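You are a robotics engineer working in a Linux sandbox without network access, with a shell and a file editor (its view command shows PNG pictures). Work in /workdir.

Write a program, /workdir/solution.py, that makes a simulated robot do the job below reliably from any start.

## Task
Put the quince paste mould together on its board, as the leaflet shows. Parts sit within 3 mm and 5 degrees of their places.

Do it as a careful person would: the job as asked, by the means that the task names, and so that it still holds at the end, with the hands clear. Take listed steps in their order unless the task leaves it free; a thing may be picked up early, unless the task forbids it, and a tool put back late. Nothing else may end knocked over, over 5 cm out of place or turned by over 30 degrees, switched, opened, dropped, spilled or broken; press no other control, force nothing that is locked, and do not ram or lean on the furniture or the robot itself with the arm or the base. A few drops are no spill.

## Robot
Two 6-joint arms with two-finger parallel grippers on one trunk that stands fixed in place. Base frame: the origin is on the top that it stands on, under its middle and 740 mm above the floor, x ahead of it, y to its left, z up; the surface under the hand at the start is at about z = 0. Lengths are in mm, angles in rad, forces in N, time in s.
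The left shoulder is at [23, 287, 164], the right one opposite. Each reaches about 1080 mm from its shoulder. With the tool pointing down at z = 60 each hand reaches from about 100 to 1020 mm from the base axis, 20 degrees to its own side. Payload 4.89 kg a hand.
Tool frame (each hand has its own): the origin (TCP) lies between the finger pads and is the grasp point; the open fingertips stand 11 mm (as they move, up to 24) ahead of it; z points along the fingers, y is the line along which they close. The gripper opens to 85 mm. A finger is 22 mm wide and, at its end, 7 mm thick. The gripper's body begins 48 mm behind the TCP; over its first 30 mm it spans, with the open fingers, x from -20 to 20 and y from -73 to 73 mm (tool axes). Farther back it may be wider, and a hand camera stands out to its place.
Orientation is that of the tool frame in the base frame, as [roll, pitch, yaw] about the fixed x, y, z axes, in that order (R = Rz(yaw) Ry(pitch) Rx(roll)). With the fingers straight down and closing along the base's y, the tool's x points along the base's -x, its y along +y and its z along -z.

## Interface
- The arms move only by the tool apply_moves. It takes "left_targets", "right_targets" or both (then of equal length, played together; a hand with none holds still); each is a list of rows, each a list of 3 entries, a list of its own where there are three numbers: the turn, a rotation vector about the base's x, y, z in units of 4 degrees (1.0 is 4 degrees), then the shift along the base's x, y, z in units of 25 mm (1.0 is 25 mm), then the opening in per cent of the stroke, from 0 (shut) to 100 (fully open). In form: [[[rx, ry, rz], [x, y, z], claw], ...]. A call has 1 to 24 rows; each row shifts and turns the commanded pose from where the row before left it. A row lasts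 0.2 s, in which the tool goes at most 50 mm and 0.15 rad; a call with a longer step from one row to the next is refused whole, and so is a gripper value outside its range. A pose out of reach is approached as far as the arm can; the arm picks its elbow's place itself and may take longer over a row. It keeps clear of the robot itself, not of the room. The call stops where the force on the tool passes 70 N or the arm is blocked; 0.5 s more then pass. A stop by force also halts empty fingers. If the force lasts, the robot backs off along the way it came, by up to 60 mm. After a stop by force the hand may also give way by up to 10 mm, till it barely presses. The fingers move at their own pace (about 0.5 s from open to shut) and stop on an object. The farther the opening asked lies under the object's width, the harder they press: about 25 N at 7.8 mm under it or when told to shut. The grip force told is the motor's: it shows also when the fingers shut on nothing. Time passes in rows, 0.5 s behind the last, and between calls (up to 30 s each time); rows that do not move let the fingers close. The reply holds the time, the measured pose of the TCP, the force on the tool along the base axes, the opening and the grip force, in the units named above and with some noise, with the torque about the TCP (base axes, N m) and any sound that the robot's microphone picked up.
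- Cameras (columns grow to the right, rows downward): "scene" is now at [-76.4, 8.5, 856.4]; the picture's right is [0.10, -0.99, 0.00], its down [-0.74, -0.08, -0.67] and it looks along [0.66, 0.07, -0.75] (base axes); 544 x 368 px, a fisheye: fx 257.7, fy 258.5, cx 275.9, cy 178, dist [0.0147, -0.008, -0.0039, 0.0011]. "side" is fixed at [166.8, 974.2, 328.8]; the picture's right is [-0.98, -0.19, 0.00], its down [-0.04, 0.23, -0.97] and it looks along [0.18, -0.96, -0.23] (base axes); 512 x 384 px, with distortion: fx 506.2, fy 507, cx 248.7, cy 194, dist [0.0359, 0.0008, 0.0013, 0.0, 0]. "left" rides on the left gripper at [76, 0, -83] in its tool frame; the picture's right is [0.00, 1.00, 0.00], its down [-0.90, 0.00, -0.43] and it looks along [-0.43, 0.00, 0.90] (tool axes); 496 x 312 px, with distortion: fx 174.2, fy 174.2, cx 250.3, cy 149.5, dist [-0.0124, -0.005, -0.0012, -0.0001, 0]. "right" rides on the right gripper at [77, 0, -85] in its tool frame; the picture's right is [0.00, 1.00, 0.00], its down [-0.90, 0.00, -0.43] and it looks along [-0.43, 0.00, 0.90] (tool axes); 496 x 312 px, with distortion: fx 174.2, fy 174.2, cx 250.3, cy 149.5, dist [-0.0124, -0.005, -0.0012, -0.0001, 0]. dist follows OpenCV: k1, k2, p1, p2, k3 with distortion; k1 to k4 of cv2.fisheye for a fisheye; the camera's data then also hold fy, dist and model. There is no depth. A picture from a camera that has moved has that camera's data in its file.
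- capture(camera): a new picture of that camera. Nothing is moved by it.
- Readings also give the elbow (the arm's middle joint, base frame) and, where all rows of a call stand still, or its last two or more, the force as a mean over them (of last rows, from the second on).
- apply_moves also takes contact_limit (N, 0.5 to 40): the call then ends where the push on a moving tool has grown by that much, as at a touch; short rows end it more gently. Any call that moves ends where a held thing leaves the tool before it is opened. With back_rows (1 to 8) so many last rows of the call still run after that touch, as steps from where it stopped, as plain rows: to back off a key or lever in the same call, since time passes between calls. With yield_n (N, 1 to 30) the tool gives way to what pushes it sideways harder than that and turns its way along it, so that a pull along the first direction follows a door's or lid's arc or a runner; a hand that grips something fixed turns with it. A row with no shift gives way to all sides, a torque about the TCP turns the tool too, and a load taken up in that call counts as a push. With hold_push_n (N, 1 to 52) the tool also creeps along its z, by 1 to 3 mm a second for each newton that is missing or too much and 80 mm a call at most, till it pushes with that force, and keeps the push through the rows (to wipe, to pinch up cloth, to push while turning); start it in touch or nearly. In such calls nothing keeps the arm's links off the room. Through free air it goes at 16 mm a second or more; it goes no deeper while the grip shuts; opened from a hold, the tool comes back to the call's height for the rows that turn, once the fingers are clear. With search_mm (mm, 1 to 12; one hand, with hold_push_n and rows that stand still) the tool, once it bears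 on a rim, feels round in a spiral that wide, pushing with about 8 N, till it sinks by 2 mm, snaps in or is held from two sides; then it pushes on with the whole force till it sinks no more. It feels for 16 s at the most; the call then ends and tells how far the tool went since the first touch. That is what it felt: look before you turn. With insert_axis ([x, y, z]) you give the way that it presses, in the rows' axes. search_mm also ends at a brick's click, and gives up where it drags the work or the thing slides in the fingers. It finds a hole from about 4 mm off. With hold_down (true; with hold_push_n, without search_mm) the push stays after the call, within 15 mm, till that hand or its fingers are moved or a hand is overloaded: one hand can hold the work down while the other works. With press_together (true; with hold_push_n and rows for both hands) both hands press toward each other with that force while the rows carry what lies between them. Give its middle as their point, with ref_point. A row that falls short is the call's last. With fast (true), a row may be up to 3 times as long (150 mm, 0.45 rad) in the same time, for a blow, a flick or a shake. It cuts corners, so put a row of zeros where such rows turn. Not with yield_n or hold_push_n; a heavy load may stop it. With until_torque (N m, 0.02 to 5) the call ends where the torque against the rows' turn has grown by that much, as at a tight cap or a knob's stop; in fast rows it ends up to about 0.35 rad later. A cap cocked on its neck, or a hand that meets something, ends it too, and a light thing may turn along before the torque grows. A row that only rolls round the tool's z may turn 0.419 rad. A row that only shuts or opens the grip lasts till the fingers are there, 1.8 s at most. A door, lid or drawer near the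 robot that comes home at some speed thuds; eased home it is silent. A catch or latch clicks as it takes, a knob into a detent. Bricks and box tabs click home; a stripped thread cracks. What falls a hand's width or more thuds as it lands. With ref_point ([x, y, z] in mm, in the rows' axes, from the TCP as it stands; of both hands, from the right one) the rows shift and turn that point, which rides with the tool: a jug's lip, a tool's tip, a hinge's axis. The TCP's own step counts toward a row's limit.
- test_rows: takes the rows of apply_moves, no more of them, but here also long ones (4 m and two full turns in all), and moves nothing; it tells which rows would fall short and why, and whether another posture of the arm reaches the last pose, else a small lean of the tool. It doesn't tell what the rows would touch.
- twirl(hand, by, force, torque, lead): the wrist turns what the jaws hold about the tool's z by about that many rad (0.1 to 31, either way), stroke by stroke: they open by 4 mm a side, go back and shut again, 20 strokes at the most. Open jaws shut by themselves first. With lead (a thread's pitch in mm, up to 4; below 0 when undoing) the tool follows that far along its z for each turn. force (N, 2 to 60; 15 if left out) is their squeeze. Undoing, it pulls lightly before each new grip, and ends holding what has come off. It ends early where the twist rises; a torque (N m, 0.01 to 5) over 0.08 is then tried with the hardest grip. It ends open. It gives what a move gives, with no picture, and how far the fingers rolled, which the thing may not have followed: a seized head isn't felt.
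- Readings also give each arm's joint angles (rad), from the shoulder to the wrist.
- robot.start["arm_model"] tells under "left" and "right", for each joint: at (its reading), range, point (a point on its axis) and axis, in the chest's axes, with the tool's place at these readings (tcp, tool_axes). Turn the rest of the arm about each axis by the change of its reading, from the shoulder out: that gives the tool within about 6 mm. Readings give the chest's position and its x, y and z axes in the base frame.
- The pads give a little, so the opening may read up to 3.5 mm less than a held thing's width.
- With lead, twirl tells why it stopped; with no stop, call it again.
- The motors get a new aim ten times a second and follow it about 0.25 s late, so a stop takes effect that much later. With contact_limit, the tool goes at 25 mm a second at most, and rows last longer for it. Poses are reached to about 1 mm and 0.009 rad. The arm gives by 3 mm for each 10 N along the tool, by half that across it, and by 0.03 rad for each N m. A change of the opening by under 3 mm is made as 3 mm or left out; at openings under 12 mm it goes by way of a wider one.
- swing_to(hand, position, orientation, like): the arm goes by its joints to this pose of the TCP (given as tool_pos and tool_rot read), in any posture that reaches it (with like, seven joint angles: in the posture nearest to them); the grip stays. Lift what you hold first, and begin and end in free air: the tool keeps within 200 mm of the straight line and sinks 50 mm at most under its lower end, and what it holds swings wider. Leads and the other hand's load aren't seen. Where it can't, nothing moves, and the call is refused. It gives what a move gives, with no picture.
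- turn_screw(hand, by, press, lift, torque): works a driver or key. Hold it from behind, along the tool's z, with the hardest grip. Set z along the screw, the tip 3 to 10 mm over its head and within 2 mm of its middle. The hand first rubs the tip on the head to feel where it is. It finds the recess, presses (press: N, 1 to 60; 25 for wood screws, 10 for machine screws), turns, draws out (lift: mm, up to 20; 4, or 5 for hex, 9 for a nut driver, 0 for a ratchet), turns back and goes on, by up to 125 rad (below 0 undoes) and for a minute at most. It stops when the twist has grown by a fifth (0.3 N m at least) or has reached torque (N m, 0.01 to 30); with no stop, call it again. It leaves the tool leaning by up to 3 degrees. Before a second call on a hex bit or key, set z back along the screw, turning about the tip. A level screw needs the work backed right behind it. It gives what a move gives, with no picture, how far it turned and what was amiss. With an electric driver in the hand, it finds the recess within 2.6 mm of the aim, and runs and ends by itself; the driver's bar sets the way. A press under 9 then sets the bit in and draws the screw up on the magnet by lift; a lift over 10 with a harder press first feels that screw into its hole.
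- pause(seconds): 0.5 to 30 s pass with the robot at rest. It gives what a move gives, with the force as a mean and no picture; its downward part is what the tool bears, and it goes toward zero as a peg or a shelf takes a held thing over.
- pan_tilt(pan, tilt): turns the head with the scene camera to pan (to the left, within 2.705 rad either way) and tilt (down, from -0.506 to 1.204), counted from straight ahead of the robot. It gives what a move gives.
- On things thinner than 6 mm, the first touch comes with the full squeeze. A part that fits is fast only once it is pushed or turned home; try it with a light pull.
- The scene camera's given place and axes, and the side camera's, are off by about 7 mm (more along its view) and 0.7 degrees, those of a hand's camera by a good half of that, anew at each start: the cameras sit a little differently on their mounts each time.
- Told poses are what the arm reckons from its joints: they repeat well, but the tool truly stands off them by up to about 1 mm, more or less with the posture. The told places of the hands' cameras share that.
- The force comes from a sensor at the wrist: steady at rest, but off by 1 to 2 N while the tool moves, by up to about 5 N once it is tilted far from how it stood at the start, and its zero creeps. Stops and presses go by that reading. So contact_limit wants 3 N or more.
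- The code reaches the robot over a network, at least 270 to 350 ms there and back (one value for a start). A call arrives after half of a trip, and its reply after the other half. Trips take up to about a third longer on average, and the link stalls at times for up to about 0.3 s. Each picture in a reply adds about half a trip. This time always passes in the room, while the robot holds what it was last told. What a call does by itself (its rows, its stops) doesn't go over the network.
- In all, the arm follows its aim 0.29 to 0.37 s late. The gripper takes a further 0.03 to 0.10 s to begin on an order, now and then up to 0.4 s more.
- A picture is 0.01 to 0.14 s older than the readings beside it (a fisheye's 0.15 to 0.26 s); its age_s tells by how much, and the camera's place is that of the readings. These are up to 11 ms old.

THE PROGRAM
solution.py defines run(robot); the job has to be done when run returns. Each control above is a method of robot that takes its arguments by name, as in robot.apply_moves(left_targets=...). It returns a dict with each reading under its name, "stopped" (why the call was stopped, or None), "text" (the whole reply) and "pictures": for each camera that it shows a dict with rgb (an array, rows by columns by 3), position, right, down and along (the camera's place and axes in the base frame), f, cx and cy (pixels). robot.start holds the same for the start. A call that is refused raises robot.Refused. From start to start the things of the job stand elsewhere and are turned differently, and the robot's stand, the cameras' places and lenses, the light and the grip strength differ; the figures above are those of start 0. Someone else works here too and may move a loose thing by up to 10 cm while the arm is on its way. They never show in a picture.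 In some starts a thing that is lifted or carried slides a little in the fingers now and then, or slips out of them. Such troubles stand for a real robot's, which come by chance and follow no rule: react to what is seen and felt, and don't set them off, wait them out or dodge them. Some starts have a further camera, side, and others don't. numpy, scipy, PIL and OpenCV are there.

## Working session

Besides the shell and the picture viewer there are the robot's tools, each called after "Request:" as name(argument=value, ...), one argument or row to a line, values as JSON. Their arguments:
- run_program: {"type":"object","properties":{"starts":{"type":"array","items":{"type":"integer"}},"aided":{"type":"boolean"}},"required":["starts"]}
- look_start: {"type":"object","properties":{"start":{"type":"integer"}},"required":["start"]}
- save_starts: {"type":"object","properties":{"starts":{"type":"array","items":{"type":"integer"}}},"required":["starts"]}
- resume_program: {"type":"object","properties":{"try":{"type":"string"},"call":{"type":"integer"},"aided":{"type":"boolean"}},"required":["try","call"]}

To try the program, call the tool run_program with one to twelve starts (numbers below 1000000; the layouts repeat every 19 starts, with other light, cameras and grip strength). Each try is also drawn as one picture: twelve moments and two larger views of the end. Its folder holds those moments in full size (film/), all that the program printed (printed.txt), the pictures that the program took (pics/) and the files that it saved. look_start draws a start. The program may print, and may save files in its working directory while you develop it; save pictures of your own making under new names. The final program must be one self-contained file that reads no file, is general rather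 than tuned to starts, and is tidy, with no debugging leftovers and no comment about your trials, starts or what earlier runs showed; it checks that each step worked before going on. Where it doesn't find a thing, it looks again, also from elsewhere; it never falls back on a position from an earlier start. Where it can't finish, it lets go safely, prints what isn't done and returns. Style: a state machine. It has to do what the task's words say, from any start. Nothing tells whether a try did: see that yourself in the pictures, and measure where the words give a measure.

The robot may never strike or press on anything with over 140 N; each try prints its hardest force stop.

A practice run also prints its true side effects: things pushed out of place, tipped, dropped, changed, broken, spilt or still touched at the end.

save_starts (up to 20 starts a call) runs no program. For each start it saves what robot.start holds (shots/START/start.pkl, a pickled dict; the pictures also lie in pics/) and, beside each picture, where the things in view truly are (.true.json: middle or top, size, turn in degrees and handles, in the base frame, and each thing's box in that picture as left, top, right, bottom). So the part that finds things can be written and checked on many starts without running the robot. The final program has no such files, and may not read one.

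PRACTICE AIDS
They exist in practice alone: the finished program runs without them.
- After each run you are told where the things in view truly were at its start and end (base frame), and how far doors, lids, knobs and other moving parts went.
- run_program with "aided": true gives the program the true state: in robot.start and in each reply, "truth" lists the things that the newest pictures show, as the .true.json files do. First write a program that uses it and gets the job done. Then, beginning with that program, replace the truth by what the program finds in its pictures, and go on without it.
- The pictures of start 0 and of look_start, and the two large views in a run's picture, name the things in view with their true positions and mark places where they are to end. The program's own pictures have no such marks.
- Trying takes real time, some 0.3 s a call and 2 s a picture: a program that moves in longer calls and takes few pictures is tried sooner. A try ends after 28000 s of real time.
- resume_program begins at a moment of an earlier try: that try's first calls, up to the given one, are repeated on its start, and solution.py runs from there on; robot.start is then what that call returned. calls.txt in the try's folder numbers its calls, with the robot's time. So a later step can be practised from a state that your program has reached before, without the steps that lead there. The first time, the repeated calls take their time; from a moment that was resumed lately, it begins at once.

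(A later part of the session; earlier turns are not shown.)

```bash
cd /workdir/dev; cat m0_head.py m1_geom.py m2_parts.py
```

```text
"""Puts the quince paste mould together: two sides, three walls, two tie bars and the lid.

The head camera finds the things; the hand cameras measure them by fitting their shapes to the
pictures. A state machine takes the parts to the board one by one and checks each in its place.
Lengths are in mm, angles in rad, forces in N; poses are 4 x 4 matrices in the base frame.
"""
import enum
import functools
import itertools
from dataclasses import dataclass
from typing import NamedTuple

import cv2
import numpy as np
from scipy.spatial import cKDTree
from scipy.spatial.transform import Rotation


class Hitch(Exception):
    """A step did not go as planned."""


class NoWay(Hitch):
    """A hand cannot get to where it is wanted; nothing has moved."""


class Slipped(Hitch):
    """The part has left the fingers."""


# ---------------------------------------------------------------- geometry

def wrap(angle):
    return (angle + np.pi) % (2 * np.pi) - np.pi


def turn(vector):
    return Rotation.from_rotvec(vector).as_matrix()


def turn_of(matrix):
    return Rotation.from_matrix(matrix).as_rotvec()


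def frame(position=(0, 0, 0), rotation=None):
    pose = np.eye(4)
    pose[:3, 3] = position
    if rotation is not None:
        pose[:3, :3] = rotation
    return pose


def upright(x, y, z, yaw):
    return frame((x, y, z), turn([0, 0, yaw]))


def yaw_of(pose):
    return np.arctan2(pose[1, 0], pose[0, 0])


def apply(pose, points):
    return points @ pose[:3, :3].T + pose[:3, 3]


def raised(pose, by):
    return frame((0, 0, by)) @ pose


def at_height(pose, z):
    return raised(pose, z - pose[2, 3])


def gap_between(a, b):
    """Distance and angle from one pose to another."""
    return (np.linalg.norm(a[:3, 3] - b[:3, 3]),
            np.linalg.norm(turn_of(a[:3, :3].T @ b[:3, :3])))


inverse = np.linalg.inv
HALF_TURN = upright(0, 0, 0, np.pi)
FINGERS_DOWN = frame(rotation=np.diag([-1.0, 1.0, -1.0]))


# ---------------------------------------------------------------- the kit

TABLE, PALE, RED, DARK, PAPER, OTHER = range(6)


def block(material, x, y, z, rounding=1.0):
    """A box as a row: low corner, high corner, rounding of the edges along x, y and z, material.
    A single number stands for a span centred on zero."""
    spans = [(-span / 2, span / 2) if np.isscalar(span) else span for span in (x, y, z)]
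    return np.r_[np.min(spans, axis=1), np.max(spans, axis=1), np.ones(3) * rounding, material]


def pair(middle, width):
    return [(sign * middle - width / 2, sign * middle + width / 2) for sign in (1, -1)]


class Shape:
    """A union of rounded boxes, with sample points on its edges and cells on its faces."""

    def __init__(self, boxes):
        self.boxes = np.array(boxes)
        self.low, self.high = self.boxes[:, :3], self.boxes[:, 3:6]
        self.middle = (self.low.min(0) + self.high.max(0)) / 2
        self.size = self.high.max(0) - self.low.min(0)
        self.corners = self.middle + self.size * list(itertools.product((-0.5, 0.5), repeat=3))
        self.edges = self.sample_edges()
        self.cells, self.normals, self.areas, self.materials = self.sample_faces()
        self.centres = self.cells.mean(1)

    def distance(self, points):
        beyond = np.maximum(self.low - points[..., None, :], points[..., None, :] - self.high)
        return (np.linalg.norm(np.maximum(beyond, 0), axis=-1) + np.minimum(beyond.max(-1), 0)).min(-1)

    def sample_edges(self):
        """Rows of: point, direction, the normals of both faces, rounding, length."""
        axes, rows = np.eye(3), []
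        for box, k, i, j in itertools.product(self.boxes, range(3), (1, -1), (1, -1)):
            middle, half = (box[:3] + box[3:6]) / 2, (box[3:6] - box[:3]) / 2
            along, a, b = axes[k], i * axes[k - 2], j * axes[k - 1]
            spacing = np.clip(half[k] / 4, 1.5, 6)
            count = int((2 * half[k] - 1.5) / spacing)
            steps = (np.arange(count) - (count - 1) / 2) * spacing
            points = middle + (a + b) * half + steps[:, None] * along
            free = np.min([self.distance(points + 0.2 * way) for way in (a + b, a - b, b - a)], axis=0) > 0
            rows += [[*point, *along, *a, *b, box[6 + k], spacing] for point in points[free]]
        return np.array(rows)

    def sample_faces(self, count=260):
        """The cells' corners, normals, areas and materials."""
        axes, rows = np.eye(3), []
        spacing = np.sqrt(2 * self.size @ np.roll(self.size, 1) / count)
        for box, k, sign in itertools.product(self.boxes, range(3), (1, -1)):
            middle, size, normal = (box[:3] + box[3:6]) / 2, box[3:6] - box[:3], sign * axes[k]
            counts = np.where(axes[k], 1, np.maximum(np.round(size / spacing), 1)).astype(int)
            grid = np.array(list(itertools.product(*[(np.arange(n) + 0.5) / n - 0.5 for n in counts])))
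            points = middle + (grid + normal / 2) * size
            a, b = axes[[k - 1, k - 2]] * size / counts / 2
            rows += [(point + [a + b, a - b, -a - b, b - a], normal, 4 * a.sum() * b.sum(), int(box[9]))
                     for point in points[self.distance(points + 0.2 * normal) > 0]]
        return map(np.array, zip(*rows))

    def blocks(self, points, eye):
        """Which of the points the shape hides from the eye."""
        ray = eye - points
        ray = np.where(np.abs(ray) < 1e-9, 1e-9, ray)[:, None]
        a, b = (self.low - points[:, None]) / ray, (self.high - points[:, None]) / ray
        enter, leave = np.minimum(a, b).max(-1), np.maximum(a, b).min(-1)
        return ((enter < leave) & (leave > 0) & (enter < 1)).any(-1)


# Each origin lies under the middle, x runs along the length, z is up. A side's grooves face -y.
BOXES = dict(
    board=[block(PALE, 300, 136, (0, 20), 6), block(PALE, 260.5, 67.6, (20, 28), 0.3),
           *[block(PALE, 260.5, y, (20, 34), (2.8, 0, 0)) for y in pair(55.75, 16.2)],
           *[block(PALE, x, 128, (20, 34), (0, 2.8, 0)) for x in pair(137.95, 15.4)]],
    side=[block(RED, 260, 12, (0, 8), 0), block(RED, 209.4, (-1.1, 6), (8, 70), (0, 1.2, 0)),
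          *[block(RED, x, (-6, -1.1), (8, 70), (0, 2.7, 0.6)) for x in pair(40, 71.4) + pair(94.5, 20.4)],
          *[block(RED, x, 12, (8, 58), 0) for x in pair(112, 14.6)],
          *[block(RED, x, 12, (8, 70), (0, 1.2, 0)) for x in pair(124.65, 10.7)]],
    wall=[block(PALE, 80, 7.6, (0, 61), (0, 1.3, 0))],
    bar=[block(DARK, 127.6, 13.8, (12, 42), 0.6),
         *[block(DARK, x, 13.8, (0, 12), 0.6) for x in [69] + pair(55.9, 15.8)]],
    lid=[block(PALE, 175.8, 94.8, (6, 14), 0.4), block(RED, 56, 16, (14, 38), 1.5),
         *[block(PALE, x, 69, (0, 6)) for x in pair(40, 69)]],
    long_rack=[block(PALE, 200, 104, (0, 12)),
               *[block(PALE, 200, y, (12, 26)) for y in [50] + pair(45.5, 13)]],
    short_rack=[block(PALE, 70, 140, (0, 12)),
                *[block(PALE, 70, y, (12, 26)) for y in pair(25, 40) + pair(62.5, 15)]],
    leaflet=[block(PAPER, 420, 4, (0, 297))])
LEAFLET_LEAN = frame((0, 0, 4), turn([np.radians(-30), 0, 0]))
LEAFLET_PROP = 150


class Seat(NamedTuple):
    """Where a part stands in a rack or in the mould."""
    kind: str
    x: float
    y: float
    z: float
    quarter_turns: int = 0

    @property
    def pose(self):
        return upright(self.x, self.y, self.z, self.quarter_turns * np.pi / 2)


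RACK_SEATS = dict(long_rack=(Seat('side', 0, 32, 12), Seat('side', 0, -32, 12, 2)),
                  short_rack=tuple(Seat('wall', 0, y, 12) for y in (-50, 0, 50)))
STEPS = (Seat('side', 0, 41.5, 20), Seat('side', 0, -41.5, 20, 2),
         *[Seat('wall', x, 0, 28, 1) for x in (0, 80, -80)],
         *[Seat('bar', x, 0, 66, 1) for x in (112, -112)],
         Seat('lid', 0, 0, 84))


@functools.lru_cache(maxsize=None)
def shape_of(kind, load=()):
    boxes = list(BOXES[kind])
    for seat in load:
        for box in BOXES[seat.kind]:
            ends = apply(seat.pose, box[:6].reshape(2, 3))
            boxes.append(block(box[9], *ends.T, np.abs(seat.pose[:3, :3]) @ box[6:9]))
    return Shape(boxes)


@dataclass(eq=False)
class Thing:
    """Something on the table, with the seats in it that are taken."""
    kind: str
    pose: np.ndarray
    load: tuple = ()

    @property
    def shape(self):
        return shape_of(self.kind, self.load)

    @property
    def middle(self):
        return apply(self.pose, self.shape.middle)

    def distance(self, points):
        """How far the points are from the thing; exact only near it."""
        local = apply(inverse(self.pose), points)
        if self.kind == 'leaflet':
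            local[..., 1] -= np.clip(local[..., 1], 0, LEAFLET_PROP)
        distance = (np.abs(local - self.shape.middle) - self.shape.size / 2).max(-1)
        near = distance < 25
        distance[near] = self.shape.distance(local[near])
        return distance
```

```bash
cd /workdir/dev; cat m3_vision.py
```

```text
# ---------------------------------------------------------------- seeing

def finger_tips(opening):
    """How far the fingertips stand ahead of the TCP."""
    return np.sqrt(57.15 ** 2 - (opening / 2 - 5.1) ** 2) - 32.7


def nudged(pose, step):
    """A pose shifted and turned by six numbers in its own axes."""
    return pose @ frame(step[:3], turn(step[3:]))


# For each material: mean, spread and correlations of log(R/G), log(B/G) and log(G) over the table's.
COLOURS = [((0.015, -0.010, 0.00), (0.052, 0.044, 0.22), (-0.48, 0.10, -0.36)),
           ((0.541, -0.726, -0.11), (0.074, 0.082, 0.44), (-0.69, -0.64, 0.44)),
           ((0.773, -0.632, -0.56), (0.087, 0.106, 0.42), (-0.68, -0.52, 0.45)),
           ((0.600, -0.404, -0.97), (0.080, 0.087, 0.40), (-0.70, -0.10, -0.29)),
           ((0.294, -0.345, 0.53), (0.040, 0.040, 0.25), (-0.10, 0.00, -0.08))]


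def match_materials(rgb, usable):
    """How well each pixel fits each material, from 0 to 1."""
    logs = np.log(cv2.GaussianBlur(rgb, (0, 0), 0.7) + 6)
    blue = usable & (logs[..., 2] > np.maximum(logs[..., 0] + 0.25, logs[..., 1])) & (rgb[..., 2] > 44)
    if blue.sum() < 200:
        raise Hitch('the picture shows no table')
    features = (logs - np.median(logs[blue], axis=0)) @ [[1, 0, 0], [-1, -1, 1], [0, 1, 0]]
    densities = []
    for mean, spread, (a, b, c) in COLOURS:
        covariance = np.array([[1, a, b], [a, 1, c], [b, c, 1]]) * np.outer(spread, spread)
        distance = ((features - mean) @ inverse(covariance) * (features - mean)).sum(-1)
        densities.append(np.exp(-distance / 2) / np.sqrt(np.linalg.det(covariance)))
    chances = np.dstack(densities + [np.full(usable.shape, 0.5)])
    chances /= chances.sum(-1, keepdims=True)
    chances[..., [RED, DARK]] += 0.5 * chances[..., [DARK, RED]]
    return chances.astype(np.float32)


class View:
    """A picture with its camera."""

    def __init__(self, picture, mount=np.eye(4), tool=None, opening=None):
        self.rgb = picture['rgb'].astype(np.float32)
        self.lens = {key: picture.get(key) for key in ('f', 'fy', 'cx', 'cy', 'dist', 'model')}
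        axes = np.array([picture['right'], picture['down'], picture['along']]).T
        self.told = frame(picture['position'], Rotation.from_matrix(axes).as_matrix())
        self.pose = self.told @ mount
        self.open = np.pad(np.ones(np.array(self.rgb.shape[:2]) - 6, np.uint8), 3)
        if tool is not None:
            self.mask_hand(tool, opening)
        self.matches = match_materials(self.rgb, self.open > 0)

    @property
    def eye(self):
        return self.pose[:3, 3]

    def project(self, points, pose=None):
        pose = self.pose if pose is None else pose
        local = (points - pose[:3, 3]) @ pose[:3, :3]
        depth = np.maximum(local[..., 2], 1.0)
        x, y = local[..., 0] / depth, local[..., 1] / depth
        lens, r2 = self.lens, x * x + y * y
        if lens['model'] == 'fisheye':
            radius = np.sqrt(r2) + 1e-9
            angle = np.arctan(radius)
            scale = angle * np.polyval([*lens['dist'][::-1], 1], angle ** 2) / radius
            x, y = x * scale, y * scale
        else:
            k1, k2, p1, p2, k3 = lens['dist']
            scale = np.polyval([k3, k2, k1, 1], np.minimum(r2, 3.5))
            x, y = (x * scale + 2 * p1 * x * y + p2 * (r2 + 2 * x * x),
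                    y * scale + 2 * p2 * x * y + p1 * (r2 + 2 * y * y))
        return np.stack([lens['f'] * x + lens['cx'], lens['fy'] * y + lens['cy']], -1) - 0.5

    def paint(self, canvas, corners, value, margin=0):
        """Fills the outline of a convex body."""
        outline = cv2.convexHull(np.clip(self.project(corners) * 8, -1e5, 1e5).astype(np.int32))
        cv2.fillConvexPoly(canvas, outline, value, shift=3)
        if margin:
            cv2.polylines(canvas, [outline], True, value, 2 * margin, shift=3)

    def mask_hand(self, tool, opening):
        half, tips = opening / 2, finger_tips(opening)
        pieces = [(11, [(half, tips), (half + 7, tips), (half + 13, tips - 7), (half + 13, tips - 40), (half, tips - 40)]),
                  (19, [(half + 2, tips - 41), (half + 13, tips - 41), (18, -72), (5, -72)]),
                  (14, [(half + 8, tips - 42), (half + 33, tips - 46), (72, tips - 85), (30, -72)]),
                  (12, [(0, -49), (28, -49), (42, -75), (0, -75)])]
        for (depth, outline), sign in itertools.product(pieces, (1, -1)):
            corners = np.array([(x, sign * y, z) for y, z in outline for x in (-depth, depth)])
            self.paint(self.open, apply(tool, corners), 0, margin=3)

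    @staticmethod
    def sample(image, pixels, method=cv2.INTER_LINEAR):
        flat = pixels.reshape(len(pixels), -1, 2).astype(np.float32)
        return cv2.remap(image, flat, None, method).reshape(pixels.shape[:-1] + image.shape[2:])

    def shows(self, points, things):
        """Which of the points are in the picture, hidden neither by the hand nor by the things."""
        shown = self.sample(self.open, self.project(points), cv2.INTER_NEAREST) > 0
        for thing in things:
            into = inverse(thing.pose)
            shown[shown] = ~thing.shape.blocks(apply(into, points[shown]), apply(into, self.eye))
        return shown

    def render(self, things, table=None):
        """What material each pixel should show, and how far away."""
        cells = np.vstack([apply(thing.pose, thing.shape.cells) for thing in things] + [np.empty((0, 4, 3))])
        materials = np.concatenate([thing.shape.materials for thing in things] + [[TABLE, OTHER]])
        depths = np.linalg.norm(cells.mean(1) - self.eye, axis=1)
        outlines = np.clip(self.project(cells) * 8, -1e5, 1e5).astype(np.int32)
        index = np.full(self.open.shape, -1, np.int32)
        if table is not None:
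            self.paint(index, table[self.faces(table)], -2)
        order = np.argsort(-depths)
        for cell in order[self.faces(cells[order]).all(1)]:
            cv2.fillConvexPoly(index, outlines[cell], int(cell), shift=3)
        return materials[index], np.r_[depths, np.inf, np.inf][index]

    def faces(self, points):
        return (points - self.eye) @ self.pose[:3, 2] > 15

    def matches_of(self, materials):
        return np.take_along_axis(self.matches, materials[..., None], -1)[..., 0]

    def outline(self, thing, others):
        """The thing's visible edges: points in its own frame, normals in the picture, edge rows."""
        edges = thing.shape.edges
        corner, along, a, b, rounding = np.split(edges[:, :13], (3, 6, 9, 12), axis=1)
        ray = apply(inverse(thing.pose), self.eye) - corner
        across = np.cross(along, ray)
        across /= np.linalg.norm(across, axis=1, keepdims=True)
        facing = np.stack([(a * ray).sum(1), (b * ray).sum(1)]) / np.linalg.norm(ray, axis=1)
        rim = (facing.max(0) > 0) & (facing.min(0) < 0.02)
        crease = facing.min(0) > 0.2
        across *= np.sign((across * (a + b)).sum(1, keepdims=True))
        points = corner + rounding * (np.where(rim[:, None], across, (a + b) / np.sqrt(2)) - a - b)
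        ahead = self.project(apply(thing.pose, points + along)) - self.project(apply(thing.pose, points))
        out = self.project(apply(thing.pose, points + across)) - self.project(apply(thing.pose, points))
        normals = ahead[:, ::-1] * (1, -1)
        stretch = np.linalg.norm(ahead, axis=1) + 1e-9
        normals *= (np.sign((normals * out).sum(1)) / stretch)[:, None]
        weights = np.minimum(stretch * edges[:, 13] / 3, 1) * np.where(rim, 1, 0.1)
        keep = (rim | crease) & self.shows(apply(thing.pose, corner + 0.3 * (a + b)), [thing, *others])
        return points[keep], normals[keep], weights[keep], edges[keep]

    def find_edges(self, pixels, normals, reach):
        """The nearest strong edge along each normal: its offset in pixels and its strength."""
        offsets = np.arange(-reach - 1.5, reach + 1.6, 0.5)
        tangents = normals[:, ::-1] * (1, -1)
        grid = (pixels[:, None, None] + offsets[:, None, None] * normals[:, None, None]
                + np.array([-1.5, 0, 1.5])[:, None] * tangents[:, None, None])
        profile = self.sample(self.rgb, grid, cv2.INTER_CUBIC).mean(2)
        slope = np.linalg.norm(profile[:, 3:] - profile[:, :-3], axis=-1)
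        places = offsets[:-3] + 0.75
        left, middle, right = slope[:, :-2], slope[:, 1:-1], slope[:, 2:]
        merit = middle * ((middle >= left) & (middle > right)) * np.exp(-(places[1:-1] / reach) ** 2)
        rows, best = np.arange(len(pixels)), merit.argmax(1)
        left, middle, right = left[rows, best], middle[rows, best], right[rows, best]
        offset = places[1:-1][best] + 0.25 * (right - left) / np.maximum(2 * middle - left - right, 1e-6)
        brightness = np.linalg.norm(profile[rows, best + 2], axis=-1) + 30
        return offset, np.where(merit[rows, best] > 0, middle / brightness, 0)


def align(thing, views, others, spread, reaches=(4, 3, 2, 2, 1.5), pivot=None, mount_spread=(0,) * 6):
    """Moves a thing, and with mount_spread the camera on its mount, till its edges lie on those
    in the pictures. Spreads tell how far the pose may be off along and about the pivot's axes."""
    pivot = frame(thing.middle) if pivot is None else pivot
    spread = np.concatenate([spread, mount_spread])
    free = np.flatnonzero(spread)
    start, cameras = inverse(pivot) @ thing.pose, [view.pose for view in views]
    state = np.zeros(12)

    def pixels_of(view, camera, points, state):
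        return view.project(apply(nudged(pivot, state[:6]) @ start, points), nudged(camera, state[6:]))

    for reach in reaches:
        slopes, offsets, strengths = [], [], []
        for view, camera in zip(views, cameras):
            points, normals, weights, _ = view.outline(thing, others)
            if len(points):
                pixels = pixels_of(view, camera, points, state)
                offset, strength = view.find_edges(pixels, normals, reach)
                moved = [pixels_of(view, camera, points, state + 1e-3 * spread * (np.arange(12) == k)) for k in free]
                slopes.append(((np.array(moved) - pixels) * normals).sum(-1).T * 1e3)
                offsets.append(offset)
                strengths.append(np.clip(strength / 0.25, 0, 1) ** 2 * weights)
        if not slopes:
            return
        slopes, offsets, strengths = np.vstack(slopes), np.concatenate(offsets), np.concatenate(strengths)
        step = np.zeros(len(free))
        for scale in (reach, reach / 2, reach / 3, reach / 4):
            weights = strengths / (1 + ((offsets - slopes @ step) / scale) ** 2)
            step = np.linalg.solve(slopes.T @ (slopes * weights[:, None]) + np.eye(len(free)),
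                                   slopes.T @ (weights * offsets) - state[free] / spread[free])
        state[free] += step * spread[free]
        thing.pose = nudged(pivot, state[:6]) @ start
        for view, camera in zip(views, cameras):
            view.pose = nudged(camera, state[6:])


class Clues:
    """What the known things leave unexplained in a picture."""

    def __init__(self, view, known, table):
        self.view, self.known = view, known
        self.materials, self.depths = view.render(known, table)
        explained = np.zeros(view.open.shape, np.float32)
        for material in np.unique(self.materials):
            region = cv2.dilate((self.materials == material).astype(np.uint8), np.ones((3, 3)))
            explained = np.maximum(explained, region * (1 if material >= PAPER else view.matches[..., material]))
        self.gains = (view.matches - np.maximum(explained, 0.3)[..., None]) * view.open[..., None]

    def gain_at(self, points, materials):
        """How much better the picture is explained with these materials at these points."""
        view = self.view
        columns, rows = np.moveaxis(view.project(points) + 0.5, -1, 0)
        rows = np.clip(rows, 0, view.open.shape[0] - 1).astype(int)
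        columns = np.clip(columns, 0, view.open.shape[1] - 1).astype(int)
        in_front = np.linalg.norm(points - view.eye, axis=-1) < self.depths[rows, columns] + 10
        return self.gains[rows, columns, materials] * in_front

    def score(self, shape, poses):
        rotations, shifts = poses[:, :3, :3], poses[:, :3, 3]
        eyes = np.einsum('nij,ni->nj', rotations, self.view.eye - shifts)
        facing = eyes @ shape.normals.T - (shape.centres * shape.normals).sum(1)
        pose, cell = np.nonzero(facing > 0)
        points = np.einsum('nij,nj->ni', rotations[pose], shape.centres[cell]) + shifts[pose]
        sizes = shape.areas[cell] * facing[pose, cell] / np.linalg.norm(points - self.view.eye, axis=1)
        return np.bincount(pose, sizes * self.gain_at(points, shape.materials[cell]), len(poses))

    def tally(self, thing):
        """Pixels that the thing explains, pixels that it changes, outline found, outline in view."""
        view = self.view
        materials, depths = view.render([thing])
        changed = ((depths < self.depths + 3) & (materials != self.materials) & (self.materials < PAPER)
                   & (view.open > 0))
        gained = (view.matches_of(materials) - view.matches_of(self.materials))[changed].sum()
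        points, normals, weights, _ = view.outline(thing, self.known)
        if not len(points):
            return gained, changed.sum(), 0, 0
        offsets, strengths = view.find_edges(view.project(apply(thing.pose, points)), normals, 2)
        hits = np.clip(strengths / 0.05 - 0.5, 0, 1) * np.exp(-(offsets / 1.2) ** 4)
        return gained, changed.sum(), 3 * weights @ hits, 3 * weights.sum()


class Support(NamedTuple):
    """How far colours and edges bear a pose out, each up to 1, and both together in pixels."""
    colours: float
    edges: float
    merit: float
    extent: float

    @property
    def good(self):
        return self.extent > 50 and self.colours + self.edges > 1


class Search:
    """Looks for one thing in some pictures, with the other things taken as known."""

    def __init__(self, thing, views, known, table):
        self.thing, self.views, self.known = thing, views, known
        self.clues = [Clues(view, known, table) for view in views]
        self.random = np.random.default_rng(0)

    def support(self):
        gained, changed, found, length = np.sum([clue.tally(self.thing) for clue in self.clues], axis=0)
        return Support((gained + 20) / (changed + 50), found / (length + 10), gained + 6 * (found - length / 2), length)

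    def score(self, poses):
        return sum(clue.score(self.thing.shape, poses) for clue in self.clues)

    def posed(self, middles, rotations):
        poses = np.tile(np.eye(4), (len(middles), 1, 1))
        poses[:, :3, :3], poses[:, :3, 3] = rotations, middles - rotations @ self.thing.shape.middle
        return poses

    def seeds(self, points, rotation, count=1200):
        """Poses, turned at random about the upright, at those points that look like the thing."""
        promise = sum(np.max([clue.gain_at(points, material) for material in set(self.thing.shape.materials)],
                             axis=0) for clue in self.clues)
        weights = np.maximum(promise, 0) ** 2 + 1e-6
        yaws = self.random.uniform(-np.pi, np.pi, (count, 1))
        return self.posed(self.random.choice(points, count, p=weights / weights.sum()),
                          turn(yaws * (0, 0, 1)) @ rotation)

    def climb(self, poses, spread, budget=500):
        """Improves the best of the poses by random steps that get smaller; returns a few, best first."""
        scores = self.score(poses)
        for scale in np.geomspace(1, 0.08, 10):
            poses = poses[np.argsort(-scores)[:max(int(budget * scale / 6), 4)]]
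            brood = budget // len(poses)
            parents = np.repeat(poses, brood, axis=0)
            steps = self.random.normal(size=(len(parents), 6)) * spread * scale
            steps[::brood] = 0
            middles = parents[:, :3, :3] @ self.thing.shape.middle + parents[:, :3, 3]
            children = self.posed(middles + steps[:, :3], turn(steps[:, 3:]) @ parents[:, :3, :3])
            scores = self.score(children).reshape(-1, brood)
            poses = children[np.arange(len(poses)) * brood + scores.argmax(1)]
            scores = scores.max(1)
        return poses[np.argsort(-scores)]

    def sweep(self, spots):
        """The likeliest pose of the thing, standing as it does, among spots on the table."""
        seeds = self.seeds(spots + (0, 0, self.thing.middle[2]), self.thing.pose[:3, :3])
        return self.climb(seeds, (14, 14, 0, 0, 0, 0.25))[0]

    def settle(self, poses, spread, reaches=(3, 2, 1.5), pivot=None):
        """Aligns the thing from each of the poses and leaves it at the best; returns its support."""
        results = []
        for self.thing.pose in poses:
            align(self.thing, self.views, self.known, spread, reaches, pivot)
            results.append((self.support(), self.thing.pose))
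        support, self.thing.pose = max(results, key=lambda result: result[0].merit)
        return support

    def anywhere_near(self, spots):
        """Finds a part however it lies: on one of its faces on the table, or on other things."""
        shape, poses = self.thing.shape, []
        for rotation in rests_of(self.thing.kind):
            height = np.abs(rotation[2]) @ shape.size / 2
            poses.append(self.climb(self.seeds(spots + (0, 0, height), rotation), (14, 14, 0, 0, 0, 0.25))[0])
        points = np.vstack([spots + (0, 0, z) for z in range(5, 140, 10)])
        for rotation in rests_of(self.thing.kind):
            poses += list(self.climb(self.seeds(points, rotation, 2500), (10, 10, 10, 0.3, 0.3, 0.3), 1000)[:2])
        return poses


def rests_of(kind):
    """Upright, on a face and on an end."""
    rests = [np.eye(3), turn([np.pi / 2, 0, 0]), turn([0, np.pi / 2, 0])]
    return rests[:dict(lid=1, wall=3).get(kind, 2)]


def levelled(thing):
    """The pose of a thing that seems to rest flat, set exactly level."""
    up = thing.pose[2, :3]
    axis = np.abs(up).argmax()
    tilt = np.cross(thing.pose[:3, axis] * np.sign(up[axis]), (0, 0, 1))
    if np.linalg.norm(tilt) > 0.02:
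        return thing.pose
    pivot = frame(thing.middle)
    pose = pivot @ frame(rotation=turn(tilt)) @ inverse(pivot) @ thing.pose
    bottom = apply(pose, thing.shape.corners)[:, 2].min()
    return raised(pose, -bottom) if bottom < 3 else pose


def find_table(view):
    """Spots all over the table top."""
    grid = np.mgrid[-400:1100:10.0, -900:900:10.0, 0:1].reshape(3, 150, 180).transpose(1, 2, 0)
    blue = view.sample(view.matches[..., TABLE] * view.open, view.project(grid)) > 0.5
    xs, ys = np.flatnonzero(blue.sum(1) > 30), np.flatnonzero(blue.sum(0) > 30)
    if not len(xs) or not len(ys):
        raise Hitch('the table is not in view')
    return grid[xs[0]:xs[-1] + 1, ys[0]:ys[-1] + 1].reshape(-1, 3)
```

```bash
cd /workdir/dev; cat m4_arm.py m5_plan.py
```

```text
# ---------------------------------------------------------------- the arms

class Link:
    """Calls the robot and keeps its newest readings."""

    def __init__(self, robot):
        self.robot = robot
        self.readings = dict(robot.start)

    def call(self, name, **arguments):
        try:
            reply = getattr(self.robot, name)(**arguments)
        except self.robot.Refused as refusal:
            raise Hitch(f'{name} was refused: {refusal}') from None
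        self.readings.update(reply)
        return reply

    def picture(self, camera):
        return self.call('capture', camera=camera)['pictures'][camera]


class Arm:
    STROKE = 85.0
    MAX_ROWS = 24
    MAX_ROW_TURN = 0.145
    MAX_TWIST = np.radians(160)
    REACH = (175, 900)

    def __init__(self, link, name):
        self.link, self.name = link, name
        self.side = 1 if name == 'left' else -1
        model = link.readings['arm_model'][name]
        self.base = np.array(model['point'][0][:2])
        self.offset = abs((np.array(model['tcp']) - model['point'][0]) @ model['axis'][1])
        self.ready_pose = self.from_polar(0, 220, 520, 0)
        self.park_pose = self.from_polar(-self.side * np.radians(65), 200, 700, 0)
        self.opening = self.STROKE
        self.mount = np.eye(4)
        self.calibrated = False
        self.held_width = None
        self.hold = None

    def reading(self, name):
        return self.link.readings[f'{self.name}_{name}']

    @property
    def pose(self):
        rotation = Rotation.from_euler('xyz', self.reading('tool_rot'))
        return frame(self.reading('tool_pos'), rotation.as_matrix())

    @property
    def parked(self):
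        return gap_between(self.pose, self.park_pose)[0] < 10

    def view(self):
        picture = self.link.picture(self.name)
        self.check_hold()
        return View(picture, self.mount, self.pose, self.reading('width'))

    def polar(self, pose):
        """A pose as the arm's heading, its reach, the height and the wrist's twist."""
        x, y = pose[:2, 3] - self.base
        distance = max(np.hypot(x, y), self.offset + 1)
        heading = wrap(np.arctan2(y, x) + self.side * np.arcsin(self.offset / distance))
        (xx, xy), (yx, yy) = (pose @ FINGERS_DOWN)[:2, :2]
        return np.array([heading, np.sqrt(distance ** 2 - self.offset ** 2), pose[2, 3],
                         wrap(np.arctan2(yx - xy, xx + yy) - heading)])

    def from_polar(self, heading, reach, z, twist):
        return (upright(*self.base, z, heading) @ upright(reach, -self.side * self.offset, 0, twist)
                @ FINGERS_DOWN)

    def in_range(self, pose):
        _, reach, _, twist = self.polar(pose)
        return self.REACH[0] < reach < self.REACH[1] and abs(twist) < self.MAX_TWIST

    def arc(self, *corners):
        """Poses past the corners that swing round the arm's base and never wind the wrist up."""
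        path = []
        for start, end in zip(corners, corners[1:]):
            a, b = self.polar(start), self.polar(end)
            lean_a = turn_of((inverse(self.from_polar(*a)) @ start)[:3, :3])
            lean_b = turn_of((inverse(self.from_polar(*b)) @ end)[:3, :3])
            heading, reach, z, twist = b - a
            length = np.linalg.norm([heading * (max(a[1], b[1]) + 50), reach, z])
            angle = abs(heading + twist) + np.linalg.norm(lean_b - lean_a)
            count = int(np.ceil(max(length / 36, angle / 0.14) - 1e-3))
            path += [self.from_polar(*(a + (b - a) * share))
                     @ frame(rotation=turn(lean_a + (lean_b - lean_a) * share))
                     for share in np.linspace(0, 1, count + 1)[1:]]
        return path[:-1] + [corners[-1]]

    def row(self, start, end, share=1.0):
        rotation = np.degrees(turn_of(end[:3, :3] @ start[:3, :3].T)) / 4
        shift = (end[:3, 3] - start[:3, 3]) / 25
        return [(rotation * share).tolist(), (shift * share).tolist(), 100 * self.opening / self.STROKE]

    def check_hold(self, stopped=None):
        if self.held_width is not None and (self.reading('width') < self.held_width - 3
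                                            or 'left the tool' in (stopped or '')):
            self.held_width = None
            raise Slipped(f'the {self.name} hand has lost its part')

    def send(self, rows, **options):
        """Plays rows and returns why they were stopped, or None."""
        for first in range(0, len(rows), self.MAX_ROWS):
            targets = {f'{self.name}_targets': rows[first:first + self.MAX_ROWS]}
            stopped = self.link.call('apply_moves', **targets, **options)['stopped']
            self.check_hold(stopped)
            if stopped:
                return stopped
        return None

    def stay(self, rows=1, **options):
        return self.send([self.row(self.pose, self.pose)] * rows, **options)

    def play(self, path, step=45, **options):
        rows = []
        for start, end in zip([self.pose] + path, path):
            distance, angle = gap_between(start, end)
            count = int(np.ceil(max(distance / step, angle / self.MAX_ROW_TURN, 1)))
            rows += [self.row(start, end, 1 / count)] * count
        return self.send(rows, **options)

    def go(self, path, step=45):
        """Moves through free air and makes sure that the hand has arrived."""
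        for way in (path, path[-1:]):
            stopped = self.play(way, step)
            distance, angle = gap_between(self.pose, path[-1])
            if not stopped and distance < 2 and angle < 0.03:
                return
            if stopped or distance > 20 or angle > 0.2:
                break
        raise Hitch(stopped or f'the {self.name} hand fell short')

    def feel(self, goal, force):
        """Moves slowly to the goal; tells whether something was touched on the way."""
        return self.play([goal], step=5, contact_limit=force) is not None

    def press_down(self, force, **options):
        self.stay(3, hold_push_n=force, insert_axis=[0, 0, -1], **options)

    def open(self, opening):
        self.held_width = None
        self.opening = min(opening, self.STROKE)
        self.stay()

    def shut_on(self, width):
        self.open(0)
        if not -4 < self.reading('width') - width < 2.5:
            self.open(width + 14)
            raise Hitch(f'the {self.name} hand has missed its part')
        self.held_width = self.reading('width')

    def reaches(self, path):
        picks = np.unique(np.linspace(0, len(path) - 1, self.MAX_ROWS).round().astype(int))
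        poses = [self.pose] + [path[pick] for pick in picks]
        rows = [self.row(a, b) for a, b in zip(poses, poses[1:])]
        try:
            return 'every row is in reach' in self.link.call('test_rows', **{f'{self.name}_targets': rows})['text']
        except Hitch:
            return False


# ---------------------------------------------------------------- keeping clear

def shell(sections, spacing):
    """Points on a body given by its cross-sections: (z, x from, x to, y from, y to)."""
    sections, points = np.array(sections, float), []
    for a, b in zip(sections, sections[1:]):
        for z, x0, x1, y0, y1 in np.linspace(a, b, int(np.abs(b - a).max() / spacing) + 2):
            points += [(x, y, z) for x in np.linspace(x0, x1, int((x1 - x0) / spacing) + 2) for y in (y0, y1)]
            points += [(x, y, z) for y in np.linspace(y0, y1, int((y1 - y0) / spacing) + 2) for x in (x0, x1)]
    return np.array(points)


@functools.lru_cache(maxsize=None)
def hand_shell(opening):
    """Points on the fingers, the gripper, its camera and the wrist, in the tool's frame."""
    half, tips = opening / 2, finger_tips(opening)
    flare = np.interp(opening, (0, 35, 85), (64, 70, 77))
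    pad = shell([(tips, -11, 11, half, half + 7), (tips - 6, -11, 11, half, half + 14),
                 (tips - 39, -11, 11, half, half + 14)], 5)
    links = shell([(tips - 40, -19, 19, half, half + 14), (tips - 45, -19, 19, half, half + 33),
                   (tips - 89, -20, 20, 0, flare), (tips - 101, -20, 20, 0, flare)], 9)
    finger = np.vstack([pad, links])
    return np.vstack([finger, finger * (1, -1, 1),
                      shell([(-80, -58, 102, -24, 24), (-170, -58, 102, -40, 40)], 16),
                      shell([(-170, -45, 45, -45, 45), (-290, -45, 45, -45, 45)], 24)])


def part_shell(kind):
    shape = shape_of(kind)
    return np.vstack([shape.centres, shape.edges[:, :3]])


class Room:
    """Tells how far a hand and its load stay from the table, the things and the robot's own body."""
    POST_RADIUS = 60
    BASE_RADIUS, BASE_TOP = 76, 240
    SHOULDER_RADIUS, SHOULDER_OFFSET, SHOULDER_HEIGHT = 80, 138, 164
    MARGIN = 20

    def __init__(self, arm, other, things):
        self.arm, self.other, self.things = arm, other, things
        self.other_hand = cKDTree(apply(other.pose, hand_shell(round(other.reading('width')))))

    def gaps(self, path, points):
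        """The clearance at each pose of a path."""
        poses = np.array(path)
        cloud = points @ poses[:, :3, :3].transpose(0, 2, 1) + poses[:, None, :3, 3]
        gaps = [thing.distance(cloud) for thing in self.things]
        gaps += [cloud[..., 2] + 2, np.linalg.norm(cloud[..., :2], axis=-1) - self.POST_RADIUS]
        if not self.other.parked:
            gaps.append(self.other_hand.query(cloud, distance_upper_bound=self.MARGIN + 5)[0] - 3)
        for arm, tools in ((self.arm, path), (self.other, [self.other.pose])):
            gaps.append(np.maximum(np.linalg.norm(cloud[..., :2] - arm.base, axis=-1) - self.BASE_RADIUS,
                                   cloud[..., 2] - self.BASE_TOP))
            shoulders = [apply(upright(*arm.base, self.SHOULDER_HEIGHT, arm.polar(tool)[0]),
                               np.array([[0, -arm.side * self.SHOULDER_OFFSET, 0]])) for tool in tools]
            gaps.append(np.linalg.norm(cloud - shoulders, axis=-1) - self.SHOULDER_RADIUS)
        return np.min([gap.min(1) for gap in gaps], axis=0)

    def ways(self, start, goal):
        """Paths from start to goal: the straight one, then higher ones and detours."""
        arm = self.arm
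        yield arm.arc(start, goal)
        a, b = arm.polar(start), arm.polar(goal)
        low = max(a[2], b[2])
        levels = sorted({low, low + 40, max(low + 40, 280), max(low + 40, 400)})
        for level in levels:
            yield arm.arc(start, at_height(start, level), at_height(goal, level), goal)
        for level, heading, reach, twists in itertools.product(
                levels, ((a[0] + b[0]) / 2, a[0], b[0]), (300, 200, 450), ((a[3], b[3]), (b[3], b[3]), (a[3], a[3]))):
            detour = [arm.from_polar(heading, reach, level, twist) for twist in twists]
            yield arm.arc(start, raised(start, min(level - a[2], 100)), *detour,
                          raised(goal, min(level - b[2], 100)), goal)

    def route(self, start, goal, points, margin):
        """The first of the ways that is clear and that the arm can follow."""
        arm = self.arm
        lead = arm.arc(arm.pose, start) if arm.parked else []
        ends = self.gaps([start, goal], points)
        if arm.in_range(goal) and ends[1] > margin:
            clear = (path for path in self.ways(start, goal) if self.is_clear(path, points, (start, goal), ends))
            for path in itertools.islice(clear, 6):
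                if arm.reaches(lead + path):
                    return lead + path
        raise NoWay(f'the {arm.name} hand has no clear way')

    def is_clear(self, path, points, ends, end_gaps):
        """Near its ends a path may be as tight as they are."""
        places = np.array(path)[:, :3, 3]
        needed = np.min([gap - 1.5 + np.linalg.norm(places - end[:3, 3], axis=1) / 6
                         for end, gap in zip(ends, end_gaps)], axis=0).clip(max=self.MARGIN)
        return all((self.gaps(path, points[::stride]) >= needed).all() for stride in (9, 1))


# ---------------------------------------------------------------- grips

GRIP_DEPTH = dict(side=34, wall=31, bar=22, lid=20)
HANDLE_WIDTH = 16


class Grip(NamedTuple):
    """A way to hold a part: the tool's pose in the part's frame."""
    tool: np.ndarray
    width: float
    depth: float
    from_top: bool
    cost: float

    @property
    def opening(self):
        return min(round(self.width) + 14, 85)

    def backed(self, tool):
        """Where the fingers are clear of the part."""
        return tool @ frame((0, 0, -self.depth - 14))


@functools.lru_cache(maxsize=None)
def grips_on(kind):
    """Grips across each span that fits between the fingers, from all round the part."""
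    shape, axes, grips = shape_of(kind), np.eye(3), []
    slides = [slide for slide in (0, 12, -12, 25, -25, 50, -50, 75, -75) if kind != 'lid' or abs(slide) < 15]
    for across, entry, way, flip in itertools.product(range(3), range(3), (1, -1), (1, -1)):
        from_top = (across, entry, way) == (1, 2, -1)
        width = HANDLE_WIDTH if kind == 'lid' else shape.size[across]
        if across == entry or width > 81 or (kind == 'lid' and not from_top):
            continue
        along = 3 - across - entry
        y, z = flip * axes[across], way * axes[entry]
        depth = min(GRIP_DEPTH[kind], shape.size[entry] - 2.2)
        for slide, pitch, shallow in itertools.product(slides, (0, 20, -20, 40, -40), (0, 1)):
            if abs(slide) > shape.size[along] / 2 - 12 or (shallow and depth < 10):
                continue
            reach = depth * (1 - 0.4 * shallow) - 11 * abs(np.sin(np.radians(pitch)))
            tips = shape.middle + slide * axes[along] + z * (reach - shape.size[entry] / 2)
            tool = (frame(tips, np.c_[np.cross(y, z), y, z]) @ frame(rotation=turn([0, np.radians(pitch), 0]))
                    @ frame((0, 0, -finger_tips(width))))
            cost = abs(slide) / 20 + abs(pitch) / 10 + 2 * shallow + (width > 75) * 3
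            grips.append(Grip(tool, width, depth / np.cos(np.radians(pitch)), from_top, cost))
    return sorted(grips, key=lambda grip: grip.cost)


def hands_fit(first, second):
    """Whether a second hand can take the part while the first holds it."""
    if np.linalg.norm(first.tool[:3, 2] - second.tool[:3, 2]) < 1:
        return False
    holding = cKDTree(apply(first.tool, np.vstack([hand_shell(round(first.width)), hand_shell(first.opening)])))
    taking = apply(second.tool, hand_shell(second.opening))
    return holding.query(taking, distance_upper_bound=10)[0].min() > 8


def symmetries(kind):
    """The turns about its middle that leave a part looking the same."""
    return box_turns(kind)[:dict(side=1, wall=4).get(kind, 2)]


def box_turns(kind):
    middle = frame(shape_of(kind).middle)
    return [middle @ np.diag([*signs, 1]) @ inverse(middle)
            for signs in ((1, 1, 1), (-1, -1, 1), (1, -1, -1), (-1, 1, -1))]
```

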